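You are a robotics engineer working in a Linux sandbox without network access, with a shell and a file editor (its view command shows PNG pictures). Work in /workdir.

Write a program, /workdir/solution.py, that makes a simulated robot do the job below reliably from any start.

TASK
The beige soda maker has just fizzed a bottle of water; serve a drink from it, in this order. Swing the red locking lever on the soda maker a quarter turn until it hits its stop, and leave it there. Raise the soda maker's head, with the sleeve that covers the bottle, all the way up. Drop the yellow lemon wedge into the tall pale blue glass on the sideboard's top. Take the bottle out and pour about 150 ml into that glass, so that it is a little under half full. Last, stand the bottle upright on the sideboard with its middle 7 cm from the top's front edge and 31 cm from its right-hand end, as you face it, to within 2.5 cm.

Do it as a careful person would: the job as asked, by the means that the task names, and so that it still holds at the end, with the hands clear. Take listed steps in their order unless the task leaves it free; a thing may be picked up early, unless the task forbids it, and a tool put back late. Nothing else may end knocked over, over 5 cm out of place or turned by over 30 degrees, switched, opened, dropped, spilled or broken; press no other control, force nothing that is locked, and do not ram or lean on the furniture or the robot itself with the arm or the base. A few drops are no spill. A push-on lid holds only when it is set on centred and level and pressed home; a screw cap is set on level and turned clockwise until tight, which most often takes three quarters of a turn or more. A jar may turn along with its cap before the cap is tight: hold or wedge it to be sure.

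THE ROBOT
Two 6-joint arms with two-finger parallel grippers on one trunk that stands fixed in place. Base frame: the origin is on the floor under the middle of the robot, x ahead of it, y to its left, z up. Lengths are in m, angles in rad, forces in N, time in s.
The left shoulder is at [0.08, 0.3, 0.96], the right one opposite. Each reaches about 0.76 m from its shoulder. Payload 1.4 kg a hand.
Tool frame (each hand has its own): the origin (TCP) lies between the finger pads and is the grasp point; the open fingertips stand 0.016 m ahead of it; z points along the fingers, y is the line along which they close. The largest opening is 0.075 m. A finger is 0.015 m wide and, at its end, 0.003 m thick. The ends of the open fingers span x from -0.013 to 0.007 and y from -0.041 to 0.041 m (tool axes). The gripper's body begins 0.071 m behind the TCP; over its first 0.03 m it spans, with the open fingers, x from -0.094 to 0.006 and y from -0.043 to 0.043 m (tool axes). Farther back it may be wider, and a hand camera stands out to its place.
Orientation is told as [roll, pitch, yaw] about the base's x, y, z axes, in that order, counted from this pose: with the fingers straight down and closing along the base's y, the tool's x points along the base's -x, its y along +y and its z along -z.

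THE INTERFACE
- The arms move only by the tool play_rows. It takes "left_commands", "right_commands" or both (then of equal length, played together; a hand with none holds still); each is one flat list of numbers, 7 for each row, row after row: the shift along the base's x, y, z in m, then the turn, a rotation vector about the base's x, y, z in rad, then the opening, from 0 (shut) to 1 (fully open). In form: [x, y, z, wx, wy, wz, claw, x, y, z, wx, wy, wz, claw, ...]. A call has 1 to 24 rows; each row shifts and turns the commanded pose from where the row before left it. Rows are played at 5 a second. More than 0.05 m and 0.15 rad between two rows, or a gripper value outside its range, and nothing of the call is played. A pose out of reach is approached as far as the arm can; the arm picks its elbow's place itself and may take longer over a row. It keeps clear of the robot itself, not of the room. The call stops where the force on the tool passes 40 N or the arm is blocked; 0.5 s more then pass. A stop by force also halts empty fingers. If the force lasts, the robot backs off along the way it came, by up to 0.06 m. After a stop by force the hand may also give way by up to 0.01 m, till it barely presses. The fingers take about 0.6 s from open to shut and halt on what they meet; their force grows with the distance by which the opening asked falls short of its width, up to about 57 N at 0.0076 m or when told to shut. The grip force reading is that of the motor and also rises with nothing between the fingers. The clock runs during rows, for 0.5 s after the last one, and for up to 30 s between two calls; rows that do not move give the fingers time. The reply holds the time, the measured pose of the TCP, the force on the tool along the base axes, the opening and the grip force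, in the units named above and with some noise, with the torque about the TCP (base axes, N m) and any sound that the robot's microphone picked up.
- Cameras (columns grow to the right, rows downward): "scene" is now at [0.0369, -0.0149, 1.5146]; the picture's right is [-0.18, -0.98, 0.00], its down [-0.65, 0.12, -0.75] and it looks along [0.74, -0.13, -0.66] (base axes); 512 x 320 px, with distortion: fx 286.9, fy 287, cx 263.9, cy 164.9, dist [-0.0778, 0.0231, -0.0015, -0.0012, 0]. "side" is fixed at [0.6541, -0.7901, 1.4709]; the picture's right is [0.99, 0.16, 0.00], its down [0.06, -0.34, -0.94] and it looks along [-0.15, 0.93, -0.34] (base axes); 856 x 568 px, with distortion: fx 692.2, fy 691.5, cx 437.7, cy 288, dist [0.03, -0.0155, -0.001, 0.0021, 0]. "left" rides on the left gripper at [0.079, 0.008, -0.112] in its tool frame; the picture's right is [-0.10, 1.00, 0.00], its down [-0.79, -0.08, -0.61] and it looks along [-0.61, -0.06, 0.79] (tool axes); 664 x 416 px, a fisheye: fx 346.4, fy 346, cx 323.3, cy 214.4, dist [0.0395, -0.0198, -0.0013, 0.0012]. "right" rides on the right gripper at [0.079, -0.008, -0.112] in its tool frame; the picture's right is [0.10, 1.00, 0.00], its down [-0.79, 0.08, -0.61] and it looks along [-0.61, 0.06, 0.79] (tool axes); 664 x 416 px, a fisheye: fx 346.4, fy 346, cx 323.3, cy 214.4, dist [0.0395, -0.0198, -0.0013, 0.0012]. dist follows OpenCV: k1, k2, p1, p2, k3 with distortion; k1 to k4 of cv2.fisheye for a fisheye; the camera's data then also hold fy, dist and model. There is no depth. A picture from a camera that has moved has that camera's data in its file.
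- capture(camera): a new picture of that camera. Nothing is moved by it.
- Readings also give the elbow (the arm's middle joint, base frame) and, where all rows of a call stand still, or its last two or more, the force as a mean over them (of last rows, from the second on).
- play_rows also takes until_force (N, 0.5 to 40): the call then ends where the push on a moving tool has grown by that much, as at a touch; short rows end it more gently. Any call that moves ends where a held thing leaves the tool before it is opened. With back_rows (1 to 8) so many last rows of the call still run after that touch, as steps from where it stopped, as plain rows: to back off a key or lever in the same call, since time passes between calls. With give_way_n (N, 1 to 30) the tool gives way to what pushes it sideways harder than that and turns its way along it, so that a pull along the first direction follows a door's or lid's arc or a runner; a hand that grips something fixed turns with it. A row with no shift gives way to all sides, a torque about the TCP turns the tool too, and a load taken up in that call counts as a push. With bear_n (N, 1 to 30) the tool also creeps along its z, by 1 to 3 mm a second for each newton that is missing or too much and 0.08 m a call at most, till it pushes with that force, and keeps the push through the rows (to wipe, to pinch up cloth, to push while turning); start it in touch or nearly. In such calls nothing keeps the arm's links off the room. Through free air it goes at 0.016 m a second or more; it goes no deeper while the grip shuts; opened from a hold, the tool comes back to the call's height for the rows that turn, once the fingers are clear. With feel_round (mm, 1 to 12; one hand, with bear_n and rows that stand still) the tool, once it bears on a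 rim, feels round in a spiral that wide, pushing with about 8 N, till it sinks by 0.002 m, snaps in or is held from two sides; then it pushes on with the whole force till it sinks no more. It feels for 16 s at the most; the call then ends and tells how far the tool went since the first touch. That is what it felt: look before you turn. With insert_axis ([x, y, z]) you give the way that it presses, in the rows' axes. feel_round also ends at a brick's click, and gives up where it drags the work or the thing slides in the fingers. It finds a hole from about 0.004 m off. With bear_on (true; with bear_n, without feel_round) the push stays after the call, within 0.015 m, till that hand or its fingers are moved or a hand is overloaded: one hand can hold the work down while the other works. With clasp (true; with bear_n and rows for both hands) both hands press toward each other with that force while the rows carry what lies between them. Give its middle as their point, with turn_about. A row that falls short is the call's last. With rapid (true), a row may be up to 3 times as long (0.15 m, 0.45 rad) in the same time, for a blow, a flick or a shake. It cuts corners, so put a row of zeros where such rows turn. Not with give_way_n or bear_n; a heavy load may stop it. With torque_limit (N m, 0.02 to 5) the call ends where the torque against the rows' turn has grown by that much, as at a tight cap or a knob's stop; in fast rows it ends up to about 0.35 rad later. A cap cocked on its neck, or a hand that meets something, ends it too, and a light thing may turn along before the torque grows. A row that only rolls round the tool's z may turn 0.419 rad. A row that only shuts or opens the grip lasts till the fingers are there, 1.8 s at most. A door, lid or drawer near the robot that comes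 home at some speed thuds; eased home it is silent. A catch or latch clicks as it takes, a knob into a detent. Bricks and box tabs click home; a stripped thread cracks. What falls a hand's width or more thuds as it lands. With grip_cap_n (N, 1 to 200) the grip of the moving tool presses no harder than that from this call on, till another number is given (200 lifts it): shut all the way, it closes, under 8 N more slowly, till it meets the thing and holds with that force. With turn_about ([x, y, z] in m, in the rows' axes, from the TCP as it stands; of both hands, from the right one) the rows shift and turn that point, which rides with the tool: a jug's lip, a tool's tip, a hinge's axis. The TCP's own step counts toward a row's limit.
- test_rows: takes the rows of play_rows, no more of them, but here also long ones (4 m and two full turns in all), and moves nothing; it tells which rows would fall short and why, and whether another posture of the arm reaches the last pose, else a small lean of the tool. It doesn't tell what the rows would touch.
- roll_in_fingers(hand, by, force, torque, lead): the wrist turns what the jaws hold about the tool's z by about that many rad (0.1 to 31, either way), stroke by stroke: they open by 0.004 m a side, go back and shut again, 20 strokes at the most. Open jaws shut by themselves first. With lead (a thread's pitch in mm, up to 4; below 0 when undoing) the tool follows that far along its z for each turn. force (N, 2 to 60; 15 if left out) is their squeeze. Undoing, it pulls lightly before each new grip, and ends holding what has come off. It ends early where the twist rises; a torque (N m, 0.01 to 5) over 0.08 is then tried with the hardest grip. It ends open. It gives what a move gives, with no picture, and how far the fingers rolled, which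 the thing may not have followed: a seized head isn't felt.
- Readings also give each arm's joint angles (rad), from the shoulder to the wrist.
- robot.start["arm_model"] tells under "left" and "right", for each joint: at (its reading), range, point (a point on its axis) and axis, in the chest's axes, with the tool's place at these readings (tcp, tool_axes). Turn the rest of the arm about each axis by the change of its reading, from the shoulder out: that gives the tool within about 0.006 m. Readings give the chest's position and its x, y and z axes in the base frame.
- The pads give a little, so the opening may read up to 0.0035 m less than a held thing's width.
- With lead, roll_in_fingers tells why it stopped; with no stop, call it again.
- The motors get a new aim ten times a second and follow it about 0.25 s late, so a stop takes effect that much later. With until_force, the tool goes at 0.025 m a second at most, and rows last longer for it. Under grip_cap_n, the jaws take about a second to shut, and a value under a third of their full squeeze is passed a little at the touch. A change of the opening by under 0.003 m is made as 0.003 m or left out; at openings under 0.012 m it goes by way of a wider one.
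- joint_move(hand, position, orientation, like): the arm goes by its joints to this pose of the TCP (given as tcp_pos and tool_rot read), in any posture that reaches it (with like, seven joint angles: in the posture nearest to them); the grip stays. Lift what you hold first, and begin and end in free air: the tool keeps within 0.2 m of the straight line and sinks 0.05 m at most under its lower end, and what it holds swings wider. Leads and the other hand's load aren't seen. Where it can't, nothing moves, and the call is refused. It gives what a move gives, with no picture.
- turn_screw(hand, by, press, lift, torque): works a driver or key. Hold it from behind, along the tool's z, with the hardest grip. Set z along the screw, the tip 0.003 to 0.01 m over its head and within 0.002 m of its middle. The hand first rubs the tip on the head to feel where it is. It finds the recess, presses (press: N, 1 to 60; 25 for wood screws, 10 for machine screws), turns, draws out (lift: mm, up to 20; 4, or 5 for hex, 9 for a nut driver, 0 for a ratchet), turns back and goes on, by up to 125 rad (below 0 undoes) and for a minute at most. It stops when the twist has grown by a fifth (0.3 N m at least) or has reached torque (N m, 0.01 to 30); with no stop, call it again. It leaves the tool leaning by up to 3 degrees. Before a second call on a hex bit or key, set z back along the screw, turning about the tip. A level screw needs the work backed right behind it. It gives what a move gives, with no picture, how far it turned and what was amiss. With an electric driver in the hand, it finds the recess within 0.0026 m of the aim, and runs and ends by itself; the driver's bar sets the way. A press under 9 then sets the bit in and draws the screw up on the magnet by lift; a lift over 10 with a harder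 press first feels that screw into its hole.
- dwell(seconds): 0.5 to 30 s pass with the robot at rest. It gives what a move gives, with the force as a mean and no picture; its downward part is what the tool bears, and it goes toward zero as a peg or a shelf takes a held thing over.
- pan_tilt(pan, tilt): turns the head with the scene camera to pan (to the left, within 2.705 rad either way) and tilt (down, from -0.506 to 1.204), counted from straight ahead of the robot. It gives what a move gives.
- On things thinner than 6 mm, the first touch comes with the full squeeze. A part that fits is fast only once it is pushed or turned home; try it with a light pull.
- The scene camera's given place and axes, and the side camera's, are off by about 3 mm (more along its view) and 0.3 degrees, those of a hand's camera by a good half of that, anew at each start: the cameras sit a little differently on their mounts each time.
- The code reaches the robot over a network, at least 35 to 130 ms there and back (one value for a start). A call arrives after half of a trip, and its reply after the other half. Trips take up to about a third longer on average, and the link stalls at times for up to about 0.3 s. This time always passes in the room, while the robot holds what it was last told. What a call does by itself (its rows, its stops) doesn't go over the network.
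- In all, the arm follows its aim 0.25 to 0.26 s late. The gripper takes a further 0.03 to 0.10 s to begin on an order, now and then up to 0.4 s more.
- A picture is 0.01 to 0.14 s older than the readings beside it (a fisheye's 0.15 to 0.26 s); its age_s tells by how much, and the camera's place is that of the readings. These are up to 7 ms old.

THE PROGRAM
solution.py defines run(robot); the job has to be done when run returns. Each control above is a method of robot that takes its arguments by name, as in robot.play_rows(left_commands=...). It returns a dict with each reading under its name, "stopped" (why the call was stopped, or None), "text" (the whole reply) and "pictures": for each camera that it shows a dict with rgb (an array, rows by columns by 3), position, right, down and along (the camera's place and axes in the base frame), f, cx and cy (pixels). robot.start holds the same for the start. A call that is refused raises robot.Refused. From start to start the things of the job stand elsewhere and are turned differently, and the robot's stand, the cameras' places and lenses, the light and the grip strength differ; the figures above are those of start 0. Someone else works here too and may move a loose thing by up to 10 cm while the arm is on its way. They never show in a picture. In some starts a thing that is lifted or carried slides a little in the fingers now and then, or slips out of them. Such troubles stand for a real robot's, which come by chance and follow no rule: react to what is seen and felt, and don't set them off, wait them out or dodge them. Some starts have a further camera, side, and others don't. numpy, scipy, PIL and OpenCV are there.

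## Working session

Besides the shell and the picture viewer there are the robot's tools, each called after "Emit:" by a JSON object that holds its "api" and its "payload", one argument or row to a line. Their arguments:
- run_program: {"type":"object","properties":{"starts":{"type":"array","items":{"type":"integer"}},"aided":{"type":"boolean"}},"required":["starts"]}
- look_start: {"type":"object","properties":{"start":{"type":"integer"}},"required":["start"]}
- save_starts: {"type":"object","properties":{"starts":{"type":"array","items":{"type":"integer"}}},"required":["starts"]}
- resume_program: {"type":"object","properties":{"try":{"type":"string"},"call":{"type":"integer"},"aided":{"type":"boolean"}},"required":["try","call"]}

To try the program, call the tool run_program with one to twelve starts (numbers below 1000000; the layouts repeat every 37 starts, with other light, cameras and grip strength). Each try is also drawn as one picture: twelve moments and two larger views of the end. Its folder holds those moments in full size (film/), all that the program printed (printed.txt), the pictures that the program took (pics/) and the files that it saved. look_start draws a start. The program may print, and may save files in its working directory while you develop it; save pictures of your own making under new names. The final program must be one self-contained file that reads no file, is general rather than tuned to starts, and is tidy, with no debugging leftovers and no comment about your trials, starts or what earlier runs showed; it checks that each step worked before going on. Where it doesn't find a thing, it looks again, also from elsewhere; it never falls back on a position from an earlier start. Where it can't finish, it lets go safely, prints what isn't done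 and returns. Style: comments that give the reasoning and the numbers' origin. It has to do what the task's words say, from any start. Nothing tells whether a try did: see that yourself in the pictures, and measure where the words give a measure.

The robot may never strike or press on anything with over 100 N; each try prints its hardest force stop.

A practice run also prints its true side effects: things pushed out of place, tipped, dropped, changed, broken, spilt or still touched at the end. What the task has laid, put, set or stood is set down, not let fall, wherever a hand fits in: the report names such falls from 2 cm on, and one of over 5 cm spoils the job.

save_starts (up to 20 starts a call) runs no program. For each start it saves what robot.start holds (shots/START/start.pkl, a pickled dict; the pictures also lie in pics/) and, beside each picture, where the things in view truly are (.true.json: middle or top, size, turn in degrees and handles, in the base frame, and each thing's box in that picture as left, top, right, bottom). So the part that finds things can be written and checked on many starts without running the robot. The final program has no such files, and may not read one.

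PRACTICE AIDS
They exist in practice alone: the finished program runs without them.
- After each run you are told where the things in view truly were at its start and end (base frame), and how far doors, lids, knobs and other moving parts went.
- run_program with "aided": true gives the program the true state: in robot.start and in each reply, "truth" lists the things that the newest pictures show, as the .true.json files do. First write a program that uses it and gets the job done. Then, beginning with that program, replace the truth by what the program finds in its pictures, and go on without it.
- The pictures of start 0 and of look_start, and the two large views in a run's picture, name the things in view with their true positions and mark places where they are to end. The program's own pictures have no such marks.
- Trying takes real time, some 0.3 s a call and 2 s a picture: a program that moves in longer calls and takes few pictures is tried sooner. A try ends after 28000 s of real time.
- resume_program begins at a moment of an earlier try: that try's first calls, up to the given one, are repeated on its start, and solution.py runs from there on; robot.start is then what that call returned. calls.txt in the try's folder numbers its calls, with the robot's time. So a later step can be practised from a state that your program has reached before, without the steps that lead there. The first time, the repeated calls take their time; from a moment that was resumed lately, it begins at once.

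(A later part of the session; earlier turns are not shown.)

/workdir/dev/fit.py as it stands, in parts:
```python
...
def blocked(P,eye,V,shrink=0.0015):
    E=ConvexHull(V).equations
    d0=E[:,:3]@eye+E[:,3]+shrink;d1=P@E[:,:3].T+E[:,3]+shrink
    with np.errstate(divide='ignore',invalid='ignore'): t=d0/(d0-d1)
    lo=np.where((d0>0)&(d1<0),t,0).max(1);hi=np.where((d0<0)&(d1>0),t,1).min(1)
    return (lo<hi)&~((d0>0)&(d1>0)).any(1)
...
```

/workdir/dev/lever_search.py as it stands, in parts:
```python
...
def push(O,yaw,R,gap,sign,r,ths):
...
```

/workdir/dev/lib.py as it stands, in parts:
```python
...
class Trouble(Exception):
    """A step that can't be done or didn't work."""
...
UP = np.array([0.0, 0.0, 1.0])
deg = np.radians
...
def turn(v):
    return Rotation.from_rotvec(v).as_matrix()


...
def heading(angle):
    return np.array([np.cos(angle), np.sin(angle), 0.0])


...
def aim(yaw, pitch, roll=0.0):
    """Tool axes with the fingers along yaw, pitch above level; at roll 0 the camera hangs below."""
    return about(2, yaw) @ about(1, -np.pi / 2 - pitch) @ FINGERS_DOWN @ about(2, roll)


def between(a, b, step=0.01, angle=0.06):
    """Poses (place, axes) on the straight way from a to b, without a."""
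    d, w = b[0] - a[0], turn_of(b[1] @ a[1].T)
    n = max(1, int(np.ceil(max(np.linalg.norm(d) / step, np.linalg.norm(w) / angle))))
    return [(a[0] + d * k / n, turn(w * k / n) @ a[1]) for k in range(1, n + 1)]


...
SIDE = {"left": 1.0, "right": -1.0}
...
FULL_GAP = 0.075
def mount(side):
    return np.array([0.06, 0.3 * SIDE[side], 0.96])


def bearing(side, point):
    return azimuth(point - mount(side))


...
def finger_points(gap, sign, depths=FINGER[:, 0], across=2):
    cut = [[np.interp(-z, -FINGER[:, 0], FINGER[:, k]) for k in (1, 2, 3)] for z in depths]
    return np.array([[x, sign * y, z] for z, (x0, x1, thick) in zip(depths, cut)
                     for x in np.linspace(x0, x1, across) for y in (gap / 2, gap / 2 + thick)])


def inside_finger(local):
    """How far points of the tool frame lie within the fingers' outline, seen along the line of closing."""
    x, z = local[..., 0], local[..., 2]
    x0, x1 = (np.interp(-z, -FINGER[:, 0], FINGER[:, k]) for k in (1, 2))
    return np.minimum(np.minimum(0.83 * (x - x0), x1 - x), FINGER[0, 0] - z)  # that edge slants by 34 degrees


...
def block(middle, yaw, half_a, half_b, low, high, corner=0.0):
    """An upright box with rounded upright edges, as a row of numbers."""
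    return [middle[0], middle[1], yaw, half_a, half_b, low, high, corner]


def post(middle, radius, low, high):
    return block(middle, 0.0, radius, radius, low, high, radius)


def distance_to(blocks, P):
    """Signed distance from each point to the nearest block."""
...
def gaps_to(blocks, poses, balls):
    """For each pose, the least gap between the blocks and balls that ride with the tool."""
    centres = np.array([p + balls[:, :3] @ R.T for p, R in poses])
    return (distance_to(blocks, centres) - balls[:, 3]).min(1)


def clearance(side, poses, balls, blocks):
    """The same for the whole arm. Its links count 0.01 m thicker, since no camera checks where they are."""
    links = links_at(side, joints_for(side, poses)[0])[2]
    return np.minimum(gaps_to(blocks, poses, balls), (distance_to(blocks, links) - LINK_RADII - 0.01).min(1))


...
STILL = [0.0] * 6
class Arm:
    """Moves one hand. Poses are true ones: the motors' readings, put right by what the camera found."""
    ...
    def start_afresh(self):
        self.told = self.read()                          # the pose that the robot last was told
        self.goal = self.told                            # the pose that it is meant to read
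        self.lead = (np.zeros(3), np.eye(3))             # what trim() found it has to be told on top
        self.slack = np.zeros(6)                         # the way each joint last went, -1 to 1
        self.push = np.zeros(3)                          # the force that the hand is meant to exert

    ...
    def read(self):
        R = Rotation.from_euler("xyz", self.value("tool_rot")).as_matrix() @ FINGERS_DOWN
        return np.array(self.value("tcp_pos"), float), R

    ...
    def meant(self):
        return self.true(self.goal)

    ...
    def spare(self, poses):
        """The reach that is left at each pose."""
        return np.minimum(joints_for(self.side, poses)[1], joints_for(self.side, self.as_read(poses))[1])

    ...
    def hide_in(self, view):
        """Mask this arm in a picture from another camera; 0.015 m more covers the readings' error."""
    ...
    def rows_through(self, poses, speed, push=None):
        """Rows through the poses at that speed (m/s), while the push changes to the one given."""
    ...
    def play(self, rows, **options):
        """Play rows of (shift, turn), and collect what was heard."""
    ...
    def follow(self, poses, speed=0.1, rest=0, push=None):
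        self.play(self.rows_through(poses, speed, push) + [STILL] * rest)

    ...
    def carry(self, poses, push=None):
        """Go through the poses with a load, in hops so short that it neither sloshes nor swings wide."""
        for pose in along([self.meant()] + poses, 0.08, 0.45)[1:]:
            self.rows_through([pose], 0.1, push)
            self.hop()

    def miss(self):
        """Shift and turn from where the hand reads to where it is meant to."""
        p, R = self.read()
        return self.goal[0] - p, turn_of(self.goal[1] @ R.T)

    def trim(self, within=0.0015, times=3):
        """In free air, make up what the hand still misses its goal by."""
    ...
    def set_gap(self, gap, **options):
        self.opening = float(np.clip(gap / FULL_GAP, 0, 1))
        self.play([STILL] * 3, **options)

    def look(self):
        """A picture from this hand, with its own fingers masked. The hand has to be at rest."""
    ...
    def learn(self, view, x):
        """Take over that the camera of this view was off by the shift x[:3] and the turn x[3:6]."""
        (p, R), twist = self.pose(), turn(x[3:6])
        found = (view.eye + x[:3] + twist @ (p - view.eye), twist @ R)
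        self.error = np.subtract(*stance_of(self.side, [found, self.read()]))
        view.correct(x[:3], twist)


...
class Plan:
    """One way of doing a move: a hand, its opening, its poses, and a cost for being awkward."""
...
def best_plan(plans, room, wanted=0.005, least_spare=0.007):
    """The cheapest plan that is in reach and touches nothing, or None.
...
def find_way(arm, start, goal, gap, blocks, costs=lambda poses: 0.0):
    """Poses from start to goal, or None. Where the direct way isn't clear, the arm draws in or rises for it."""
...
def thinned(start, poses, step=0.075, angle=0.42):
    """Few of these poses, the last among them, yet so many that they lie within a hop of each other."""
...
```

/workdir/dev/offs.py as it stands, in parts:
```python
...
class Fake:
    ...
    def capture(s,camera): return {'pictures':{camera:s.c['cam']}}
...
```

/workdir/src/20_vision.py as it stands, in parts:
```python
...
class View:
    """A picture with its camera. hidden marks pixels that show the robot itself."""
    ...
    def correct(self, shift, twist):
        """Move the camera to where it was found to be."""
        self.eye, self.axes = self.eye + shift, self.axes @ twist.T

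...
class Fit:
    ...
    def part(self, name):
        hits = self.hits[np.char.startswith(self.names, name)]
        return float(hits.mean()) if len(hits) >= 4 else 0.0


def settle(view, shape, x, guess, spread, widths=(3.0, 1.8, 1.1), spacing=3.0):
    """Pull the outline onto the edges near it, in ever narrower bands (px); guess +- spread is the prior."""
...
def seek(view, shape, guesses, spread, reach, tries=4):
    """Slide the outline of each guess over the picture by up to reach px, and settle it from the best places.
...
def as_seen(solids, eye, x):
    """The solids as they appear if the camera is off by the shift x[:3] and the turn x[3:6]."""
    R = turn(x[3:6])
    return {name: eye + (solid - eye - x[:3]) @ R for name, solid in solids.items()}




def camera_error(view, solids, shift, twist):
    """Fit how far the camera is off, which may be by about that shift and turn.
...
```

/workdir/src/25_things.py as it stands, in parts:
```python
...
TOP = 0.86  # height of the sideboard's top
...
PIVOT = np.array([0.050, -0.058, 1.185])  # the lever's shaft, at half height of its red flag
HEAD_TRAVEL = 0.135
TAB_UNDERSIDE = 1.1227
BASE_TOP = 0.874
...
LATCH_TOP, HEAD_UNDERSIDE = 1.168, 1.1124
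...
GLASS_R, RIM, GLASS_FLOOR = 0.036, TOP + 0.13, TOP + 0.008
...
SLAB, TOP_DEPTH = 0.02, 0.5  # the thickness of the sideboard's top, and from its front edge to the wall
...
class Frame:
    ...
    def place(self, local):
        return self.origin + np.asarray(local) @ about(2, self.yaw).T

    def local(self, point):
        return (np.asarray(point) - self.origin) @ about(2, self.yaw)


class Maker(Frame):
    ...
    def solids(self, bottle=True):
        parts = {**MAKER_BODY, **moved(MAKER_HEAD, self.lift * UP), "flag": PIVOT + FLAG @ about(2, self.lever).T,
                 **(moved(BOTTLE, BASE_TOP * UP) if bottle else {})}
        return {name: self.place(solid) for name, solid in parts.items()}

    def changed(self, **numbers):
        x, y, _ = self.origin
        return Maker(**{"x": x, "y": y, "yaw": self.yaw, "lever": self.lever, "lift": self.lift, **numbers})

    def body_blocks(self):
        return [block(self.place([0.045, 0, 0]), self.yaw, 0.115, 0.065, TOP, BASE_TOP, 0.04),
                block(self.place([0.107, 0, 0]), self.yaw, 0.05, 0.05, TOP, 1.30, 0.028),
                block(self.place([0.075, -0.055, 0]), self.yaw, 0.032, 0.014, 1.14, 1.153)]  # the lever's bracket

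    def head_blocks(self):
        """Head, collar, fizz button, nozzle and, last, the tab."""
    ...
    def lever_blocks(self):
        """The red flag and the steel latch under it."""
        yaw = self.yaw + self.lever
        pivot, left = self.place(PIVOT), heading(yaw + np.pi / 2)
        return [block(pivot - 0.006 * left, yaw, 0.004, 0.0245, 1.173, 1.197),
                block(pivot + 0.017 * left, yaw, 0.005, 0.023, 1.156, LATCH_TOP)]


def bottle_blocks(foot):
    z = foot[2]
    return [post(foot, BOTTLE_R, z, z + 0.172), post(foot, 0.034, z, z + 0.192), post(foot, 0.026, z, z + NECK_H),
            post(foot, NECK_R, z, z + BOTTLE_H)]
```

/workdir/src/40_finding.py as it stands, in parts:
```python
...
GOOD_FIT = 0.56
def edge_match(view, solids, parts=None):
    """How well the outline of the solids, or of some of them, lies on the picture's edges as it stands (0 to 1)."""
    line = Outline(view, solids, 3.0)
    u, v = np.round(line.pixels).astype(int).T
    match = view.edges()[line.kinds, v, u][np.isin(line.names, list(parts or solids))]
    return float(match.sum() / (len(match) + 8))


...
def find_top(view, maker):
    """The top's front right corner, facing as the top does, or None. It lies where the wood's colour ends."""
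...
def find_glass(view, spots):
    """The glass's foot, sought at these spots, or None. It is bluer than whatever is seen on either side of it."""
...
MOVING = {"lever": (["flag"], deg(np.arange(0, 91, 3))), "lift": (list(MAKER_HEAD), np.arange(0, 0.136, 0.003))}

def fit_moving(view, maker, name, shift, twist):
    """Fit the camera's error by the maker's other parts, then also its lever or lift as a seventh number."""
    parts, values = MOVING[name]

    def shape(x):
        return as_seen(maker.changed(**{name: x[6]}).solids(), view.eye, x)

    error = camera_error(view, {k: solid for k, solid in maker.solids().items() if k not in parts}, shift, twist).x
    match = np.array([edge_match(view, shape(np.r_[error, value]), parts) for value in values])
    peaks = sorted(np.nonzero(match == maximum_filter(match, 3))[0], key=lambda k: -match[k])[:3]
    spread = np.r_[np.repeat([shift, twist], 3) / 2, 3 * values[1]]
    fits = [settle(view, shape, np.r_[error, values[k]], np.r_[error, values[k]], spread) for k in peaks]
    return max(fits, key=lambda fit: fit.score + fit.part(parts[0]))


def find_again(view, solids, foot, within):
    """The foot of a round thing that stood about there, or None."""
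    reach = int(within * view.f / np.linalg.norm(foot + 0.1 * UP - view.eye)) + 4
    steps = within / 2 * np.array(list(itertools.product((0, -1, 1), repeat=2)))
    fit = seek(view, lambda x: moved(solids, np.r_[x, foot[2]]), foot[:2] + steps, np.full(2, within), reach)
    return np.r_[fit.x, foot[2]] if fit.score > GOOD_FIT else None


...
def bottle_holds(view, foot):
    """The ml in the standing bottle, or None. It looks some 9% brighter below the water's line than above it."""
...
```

```bash
cd /workdir; python3 - <<'E'
s=open('/workdir/src/40_finding.py').read()
old=s[s.index('def fit_moving('):s.index('def find_again(')]
new='''def fit_moving(view, maker, name, shift, twist):
    """Fit the camera's error and, as a seventh number, the maker's lever or lift. It may not be as expected."""
    parts, values = MOVING[name]
    spread, fits = np.r_[np.repeat([shift, twist], 3) / 2, 3 * values[1]], []

    def shape(x):
        return as_seen(maker.changed(**{name: x[6]}).solids(), view.eye, x)

    for left_out in ([], parts):
        error = camera_error(view, {k: v for k, v in maker.solids().items() if k not in left_out}, shift, twist).x
        match = np.array([edge_match(view, shape(np.r_[error, value]), parts) for value in values])
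        peaks = sorted(np.nonzero(match == maximum_filter(match, 3))[0], key=lambda k: -match[k])[:3]
        fits += [settle(view, shape, guess, guess, spread) for guess in (np.r_[error, values[k]] for k in peaks)]
        best = max(fits, key=lambda fit: fit.score + fit.part(parts[0]))
        if best.score > GOOD_FIT and abs(best.x[6] - getattr(maker, name)) < 2 * values[1]:
            break
    return best


'''
s=s.replace(old,new)
open('/workdir/src/40_finding.py','w').write(s)
E
cat > src/50_workplace.py <<'E'


# ---------------------------------------------------------------- the workplace

# How far a hand's camera may be off (m, rad): in a new posture, and a short move after a fix.
FAR_OFF, NEARLY_RIGHT = (0.012, 0.05), (0.005, 0.02)


def backed(pose, by):
    return pose[0] - by * pose[1][:, 2], pose[1]


class Workplace:
    """What is known of the things, and the two arms that work on them."""

    def __init__(self, robot):
        self.robot, self.readings = robot, dict(robot.start)
        self.arms = [Arm(robot, self.readings, side) for side in SIDE]
        self.parked, self.tried, self.head_error = set(), [], np.zeros(6)
        self.maker = self.top = self.glass = None
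        self.bottle = None   # its foot, while it stands
        self.fill = None     # the ml in the bottle
        self.poured = 0.0    # the ml in the glass

    # ------------------------------------------------------------ looking from the head

    def picture(self, camera="scene"):
        view = View(self.robot.capture(camera=camera)["pictures"][camera])
        if camera == "scene":
            view.correct(self.head_error[:3], turn(self.head_error[3:]))
        for arm in self.arms:
            arm.hide_in(view)
        return view

    def look_for(self, name, finder):
        """What the finder makes of a picture; if need be with the arms away, the head turned, or from the side."""
        found = finder(self.picture())
        if found is None:
            self.park(*self.arms)
            found = finder(self.picture())
        pan, tilt = self.readings["head pan, tilt"]
        turns = 0
        for left, down in ((0.35, 0), (-0.35, 0), (0, 0.25), (0.8, 0), (-0.8, 0)):
            if found is None:
                self.robot.pan_tilt(pan=pan + left, tilt=min(tilt + down, 1.2))
                found, turns = finder(self.picture()), turns + 1
        if turns and self.maker:
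            self.robot.pan_tilt(pan=pan, tilt=tilt)
        if found is None and "side" in self.robot.start["pictures"]:
            found = finder(self.picture("side"))
        if found is None:
            raise Trouble(f"{name} isn't to be seen")
        return found

    def survey(self):
        self.maker, self.head_error = self.look_for("the soda maker", find_maker)
        self.bottle = self.maker.place(BASE_TOP * UP)
        self.top = self.look_for("the sideboard's corner", lambda view: find_top(view, self.maker))
        self.fill = self.look_for("the water in the bottle", lambda view: bottle_holds(view, self.bottle))
        self.locate_glass()

    def is_free(self, spots):
        """Which spots lie on the top, in front of or beside the maker, where a loose thing may be."""
        (a, b, _), (depth, along_top, _) = self.maker.local(spots).T, self.top.local(spots).T
        return (depth > 0) & (depth < TOP_DEPTH) & (along_top > 0) & (b < 0.5) & ((np.abs(b) > 0.07) | (a < -0.07))

    def locate_glass(self):
        steps = np.arange(0.03, 1.0, 0.008)
        spots = self.top.place([[a, b, 0] for a in steps[steps < TOP_DEPTH] for b in steps])
        a, b, _ = self.maker.local(spots).T
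        spots = spots[self.is_free(spots) & ((b < 0) | (a < -0.09))]  # the water filter on the left is blue, too
        self.glass = None
        self.glass = self.look_for("the glass", lambda view: find_glass(view, spots))

    def locate_maker(self):
        """Pushes shuffle the maker by some millimetres, and the bottle in it."""
        inside = self.bottle is not None and self.bottle[2] > TOP + 0.005

        def finder(view):
            steps = np.array(list(itertools.product((0, -0.015, 0.015), (0,), (0, -0.1, 0.1))))
            fit = seek(view, lambda x: self.maker.changed(x=x[0], y=x[1], yaw=x[2]).solids(inside),
                       np.r_[self.maker.origin[:2], self.maker.yaw] + steps, np.array([0.02, 0.02, 0.15]), 40)
            return fit.x if fit.score > GOOD_FIT and len(fit.hits) > 100 else None

        x, y, yaw = self.look_for("the soda maker", finder)
        self.maker = self.maker.changed(x=x, y=y, yaw=yaw)
        if inside:
            self.bottle = self.maker.place(BASE_TOP * UP)

    # ------------------------------------------------------------ moving

    def blocks(self, *without):
        """What the arms keep clear of. Until the glass is found, it may stand anywhere ahead."""
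        maker, top, parts = self.maker, self.top, {}
        if maker:
            base, *body = maker.body_blocks()
            parts.update(base=[base], body=body, head=maker.head_blocks(), lever=maker.lever_blocks())
            # Other appliances stand to the maker's left, as far forward as it does.
            parts["others"] = [block(maker.place([0.22, 1.165, 0]), maker.yaw, 0.25, 1.0, 0, 1.3)]
        if top:
            parts["top"] = [block(top.place([0.5, 1.0, 0]), top.yaw, 0.5, 1.0, 0, TOP)]
            parts["wall"] = [block(top.place([TOP_DEPTH + 0.5, 0, 0]), top.yaw, 0.5, 3.0, 0, 3.0)]
            far_left = top.local(maker.origin)[1] + 1.4
            parts["others"].append(block(top.place([0.6, far_left, 0]), top.yaw, 0.5, 1.0, 0, 1.3))
        if self.bottle is not None:
            parts["bottle"] = bottle_blocks(self.bottle)
        parts["glass"] = [block([2.3, 0], 0, 2.0, 3.0, 0, RIM - 0.03) if self.glass is None
                          else post(self.glass, GLASS_R + 0.004, TOP, RIM)]
        return [row for name, rows in parts.items() if name not in without for row in rows]

    def choose(self, plans, room, **options):
        """The best plan, or None. One that is much like a plan that was tried in vain costs more."""
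        for old, plan in itertools.product(self.tried, plans):
            if plan.arm is old.arm:
                plan.cost += 0.3 * np.exp(-np.linalg.norm(plan.poses[0][1] - old.poses[0][1]) / 0.3)
        return best_plan(plans, room, **options)

    def travel(self, arm, pose, gap=None):
        """Take one hand to a pose in free air. The other waits aside, so that the two never meet."""
        self.park(*(other for other in self.arms if other is not arm))
        self.go(arm, pose, gap)

    def go(self, arm, pose, gap=None):
        self.parked.discard(arm)
        way = find_way(arm, arm.meant(), pose, max(arm.gap(), gap or 0), self.blocks())
        if way is None:
            raise Trouble(f"the {arm.side} hand has no clear way")
        if gap is not None:
            arm.opening = gap / FULL_GAP
        if arm.push.any():
            arm.carry(thinned(arm.meant(), way))
        else:
            arm.follow(way, 0.2, rest=1)

    def park(self, *arms):
        """Draw these arms in above the things, and swing them out of the head's view."""
        for arm in arms:
            if arm not in self.parked:
                p, R = arm.meant()
                if p[2] < RIM + 0.02 and not arm.push.any():
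                    arm.follow([(p + (RIM + 0.03 - p[2]) * UP, R)], 0.2)
                ahead = bearing(arm.side, self.maker.origin) if self.maker else 0.0
                swing = np.clip(ahead + SIDE[arm.side] * deg(70), deg(-80), deg(80))
                height, pitch = (1.27, GRIP_PITCH) if arm.push.any() else (1.12, -0.3)
                self.go(arm, (mount(arm.side) * [1, 1, 0] + 0.36 * heading(swing) + height * UP, aim(swing, pitch)))
                self.parked.add(arm)

    # ------------------------------------------------------------ looking from the hands

    def fix(self, arm, off=NEARLY_RIGHT, solids=None):
        """Correct the arm by a picture of the maker, or of other solids. Returns the picture, or None."""
        view = arm.look()
        inside = self.bottle is not None and self.bottle[2] > TOP + 0.005
        fit = camera_error(view, solids or self.maker.solids(inside), *off)
        if fit.score < GOOD_FIT or len(fit.hits) < 60:
            return None
        arm.learn(view, fit.x)
        return view

    def measure(self, arm, name, off=NEARLY_RIGHT):
        """Correct the arm, and read the maker's lever or lift. Returns the reading's uncertainty."""
        view = arm.look()
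        fit = fit_moving(view, self.maker, name, *off)
        if fit.score < GOOD_FIT or fit.part(MOVING[name][0][0]) < 0.35:
            raise Trouble(f"the maker's {name} can't be made out")
        arm.learn(view, fit.x)
        setattr(self.maker, name, float(np.clip(fit.x[6], 0, MOVING[name][1][-1])))
        return fit.error[6]

    def stand_off(self, plan):
        """Take the hand to where it points at the plan's first pose, and an error of 0.04 m does no harm."""
        poses = [backed(plan.poses[0], by) for by in (0.06, 0.08, 0.1, 0.12, 0.15)]
        gaps = np.minimum(plan.gaps(self.blocks(), poses), 0.04)
        self.tried.append(plan)
        self.travel(plan.arm, poses[gaps.argmax()], plan.gap)

    def close_in(self, plan):
        """Go on to the plan's first pose. The arm is corrected far off, and again 0.03 m short of it."""
        arm = plan.arm
        for off, by in ((FAR_OFF, 0.03), (NEARLY_RIGHT, 0.0)):
            if not self.fix(arm, off) and off is FAR_OFF:
                raise Trouble(f"the {arm.side} hand can't make out the maker")
            arm.follow([backed(plan.poses[0], by)], 0.07 if by else 0.04)
            arm.trim(0.003 if by else 0.0012)

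    def back_off(self):
        """After trouble, take each hand that is at work out the way it came."""
        for arm in self.arms:
            if arm not in self.parked and not arm.push.any():
                arm.start_afresh()
                pose = arm.pose()
                if clearance(arm.side, [pose], arm.balls(arm.gap()), self.blocks())[0] < 0.03:
                    arm.follow([backed(pose, 0.08)], 0.06)

    def persist(self, attempt, times):
        """Make attempts until one has seen that its step is done."""
        self.tried, reason = [], "it didn't hold"
        for _ in range(times):
            try:
                if attempt(self):
                    return
            except Trouble as trouble:
                reason = str(trouble)
                self.back_off()
        raise Trouble(reason)
E
cat > src/60_maker.py <<'E'


# ---------------------------------------------------------------- the lever
# A fingertip pushes the flag round. It takes about 0.05 N m.

QUARTER, LEVER_TORQUE = np.pi / 2, 0.05


def lever_stroke(arm, maker, R, gap, finger, radius, end, cost):
    """The tip pushes the flag's long end away (radius above 0), or sweeps its short end aside (below 0)."""
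    tip = np.vstack([finger_points(gap, sign, [0.016]) for sign in ((1, -1) if gap == 0 else (finger,))]) @ R.T
    angles, poses, ways = np.linspace(min(maker.lever, end - 0.2), end, 6), [], []
    for angle in angles:
        outward = heading(maker.yaw + angle - np.pi / 2)
        way = np.sign(radius) * heading(maker.yaw + angle)
        # The tip's foremost corner touches. The flag's face is 0.004 m from its middle.
        corner = np.average(tip, 0, np.exp(tip @ way / 0.001)) * [1, 1, 0] + tip.mean(0) * UP
        poses.append((maker.place(PIVOT) + 0.003 * UP + radius * outward - 0.004 * way - corner, R))
        ways.append(way)
    before, after = (poses[0][0] - 0.007 * ways[0], R), (poses[-1][0] - 0.009 * ways[-1], R)
    return Plan(arm, gap, [before, *poses, after], cost, angles=angles, ways=ways, tip=tip.mean(0) @ R,
                force=LEVER_TORQUE / abs(radius))


def plan_lever(work):
    maker, plans = work.maker, []
    # Where the hand doesn't fit all the way round the long end, the short end has to finish the turn.
    strokes = [(0.021, QUARTER, 0.0), (0.021, deg(62), 0.5) if maker.lever < deg(42) else (-0.012, QUARTER, 0.1)]
    for arm, off, pitch, roll in itertools.product(work.arms, deg(np.arange(-40, 41, 10)), deg([-10, 0, 12, 25]),
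                                                   deg([-90, -45, 0, 45, 90])):
        R = aim(bearing(arm.side, maker.place(PIVOT)) + off, pitch, roll)
        if arm.spare([(maker.place(PIVOT) - 0.05 * R[:, 2], R)])[0] > 0:
            plans += [lever_stroke(arm, maker, R, gap, finger, radius, end, cost + 0.1 * abs(off) + 0.2 * abs(pitch) + gap)
                      for gap, finger in ((0, 1), (FULL_GAP, 1), (FULL_GAP, -1)) for radius, end, cost in strokes]
    blocks = work.blocks("lever")

    def room(plan):
        first, *stroke, last = plan.poses
        ways_in = [[backed(pose, by) for by in (0, 0.015, 0.03, 0.06)] for pose in (first, last)]
        least = plan.gaps(blocks, stroke).min()
        if least > 0:
            balls = plan.arm.balls(plan.gap)
            for angle, poses, own in [(plan.angles[0], ways_in[0], balls), (plan.angles[-1], ways_in[1], balls),
                                      *((angle, [pose], balls[balls[:, 2] < 0]) for angle, pose in zip(plan.angles, stroke))]:
                least = min(least, gaps_to(maker.changed(lever=angle).lever_blocks(), poses, own).min() + 0.004)
            least = min(least, plan.gaps(blocks, ways_in[0] + ways_in[1]).min())
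        return least

    return work.choose(plans, room)


def swing_lever(work):
    plan = plan_lever(work)
    if not plan:
        raise Trouble("no hand gets at the lever")
    work.stand_off(plan)
    work.close_in(plan)
    arm, (_, *stroke, after) = plan.arm, plan.poses
    arm.push_at, rows = plan.tip, []
    for pose, way in zip(stroke, plan.ways):
        rows += arm.rows_through([pose], 0.04, plan.force * way)
    if plan.angles[-1] == QUARTER:  # a little farther and harder, to be sure of the stop
        rows += arm.rows_through([(pose[0] + 0.002 * way, pose[1])], 0.04, 1.6 * plan.force * way) + [STILL] * 2
    rows += arm.rows_through([pose], 0.04, 0 * UP) + arm.rows_through([after], 0.04) + [STILL]
    work.maker.lever = plan.angles[-1]
    arm.play(rows)
    arm.follow([backed(after, 0.07)], 0.08, rest=1)
    doubt = work.measure(arm, "lever")
    if plan.angles[-1] < QUARTER or work.maker.lever < QUARTER - deg(3) - min(2 * doubt, deg(10)):
        return False
    work.maker.lever = QUARTER
    return True


# ---------------------------------------------------------------- the head
# It sticks at the bottom harder than the soft wrist can lift, and a harder pull would tip the maker.
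# So the fingers first squeeze it up against the open latch. From there a finger under its tab lifts it.

def plan_squeeze(work):
    """The upper finger has to lie over the latch, the lower under the head, and neither near the fizz button."""
    maker, plans = work.maker, []
    latch = maker.place([[a, PIVOT[1], LATCH_TOP] for a in (0.013, 0.02, 0.027)])
    underside = maker.place([[a, -0.031, HEAD_UNDERSIDE] for a in np.arange(-0.02, 0.04, 0.005)])
    tips = maker.place([[a, b, (LATCH_TOP + HEAD_UNDERSIDE) / 2] for a in np.arange(0.01, 0.055, 0.003)
                        for b in np.arange(-0.044, -0.015, 0.002)])
    button = post(maker.place([0.005, 0, 0]), 0.022, 1.15, 1.2)  # with the way that it rises
    near = [button, maker.lever_blocks()[0], post(maker.origin, 0.0233, 1.08, 1.13), *maker.body_blocks()[1:]]
    fingers = np.vstack([finger_points(gap, sign, [0.016, 0.002, -0.012, -0.03], 3)
                         for gap in (FULL_GAP, 0.056) for sign in (1, -1)])
    for yaw, roll in itertools.product(deg(np.arange(-10, 91, 10)), deg([70, 80, 90, 100, 110, -80, -90, -100])):
        R = aim(maker.yaw + yaw, 0, roll)
        P = tips - 0.016 * R[:, 2]
        hold = np.min([inside_finger((spots - P[:, None]) @ R).max(1) for spots in (latch, underside)], 0)
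        margin = np.minimum(hold, distance_to(near, P[:, None] + fingers @ R.T).min(1) - 0.001)
        if margin.max() > 0:
            cost = np.exp(-margin.max() / 0.004) + 0.4 * abs(abs(roll) - QUARTER)
            plans += [Plan(arm, FULL_GAP, [(P[margin.argmax()], R)], cost, margin=margin.max()) for arm in work.arms]
    blocks = work.blocks()
    return work.choose(plans, lambda plan: plan.gaps(
        blocks, [backed(plan.poses[0], by) for by in (0, 0.015, 0.03, 0.06)]).min(), wanted=0.003)


def squeeze_head(work):
    plan = plan_squeeze(work)
    if not plan:
        raise Trouble("no hand gets at the maker's head")
    work.stand_off(plan)
    work.close_in(plan)
    arm, (p, R) = plan.arm, plan.poses[0]
    # The jaws stop at 0.058 m while it sticks, and at the head's own 0.042 m once it has come loose.
    for force in (28, 40, 55):
        arm.set_gap(0, grip_cap_n=force)
        arm.play([STILL] * 4)
        if arm.gap() < 0.052:
            break
    work.maker.lift = float(np.clip(0.056 - arm.gap(), 0, 0.015))
    p = p + work.maker.lift / 2 * UP
    arm.follow([(p, R)], 0.05)
    arm.set_gap(FULL_GAP, grip_cap_n=200)
    arm.follow([backed((p, R), 0.07)], 0.07, rest=1)
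    work.measure(arm, "lift")


def plan_lift(work):
    """With the hand on its side, the lower fingertip goes under the tab."""
    maker, plans = work.maker, []
    for arm, yaw, pitch, roll in itertools.product(work.arms, deg(np.arange(-40, 41, 10)), deg([0, 10]), deg([90, -90])):
        R = aim(maker.yaw + yaw, pitch, roll)
        tip = np.array([-0.003, -np.sign(R[2, 1]) * FULL_GAP / 2, 0.016])
        poses = [(maker.place([-0.056 - 0.006 * abs(np.sin(yaw)), 0, TAB_UNDERSIDE + lift]) - R @ tip, R)
                 for lift in (maker.lift - 0.008, maker.lift, HEAD_TRAVEL)]
        plans.append(Plan(arm, FULL_GAP, poses, 0.4 * yaw ** 2 + 0.3 * pitch, tip=tip))
    low, high = work.blocks(), work.blocks("head")
    return work.choose(plans, lambda plan: min(
        plan.gaps(low, [backed(plan.poses[0], by) for by in (0, 0.03, 0.06)]).min(),
        plan.gaps(high, between(*plan.poses[1:], 0.035)).min()), wanted=0.003, least_spare=0.012)


def lift_head(work):
    plan = plan_lift(work)
    if not plan:
        raise Trouble("no hand gets under the maker's tab")
    force = 13.5 + 1.2 * sum(hasattr(old, "tip") for old in work.tried)  # it slides from about 13 N on
    work.stand_off(plan)
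    work.close_in(plan)
    arm, (_, under, (top, R)) = plan.arm, plan.poses
    arm.push_at, arm.heard = plan.tip - [0, 0, 0.008], ""
    # The push bends the arm by some 0.14 m. It is built up and taken off within one call, since the
    # robot would take the arm for blocked. Once moving, the head runs some 0.02 m ahead of the hand.
    end = max(top[2] - 0.02, under[0][2] + 0.005) * UP + top * [1, 1, 0]
    rows = arm.rows_through([under], 0.2, force * UP) + arm.rows_through([(end, R)], 0.06) + [STILL] * 2
    arm.play(rows + arm.rows_through([(end - 0.01 * UP, R)], 0.2, 0 * UP) + [STILL])
    p = arm.meant()[0] - max(arm.miss()[0][2], 0) * UP
    work.maker.lift = HEAD_TRAVEL if "click" in arm.heard else work.maker.lift + max(p[2] - under[0][2], 0)
    arm.follow([(p, R), backed((p, R), 0.09)], 0.08, rest=1)
    work.measure(arm, "lift", FAR_OFF)


def raise_head(work):
    if work.tried and work.maker.lift > 0.008:
        work.locate_maker()
    if work.maker.lift < 0.008:
        squeeze_head(work)
    if work.maker.lift < 0.008:
        return False
    lift_head(work)
    if work.maker.lift < HEAD_TRAVEL - 0.005:
        return False
    work.maker.lift = HEAD_TRAVEL
    return True
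E
```

```text
(no output)
```

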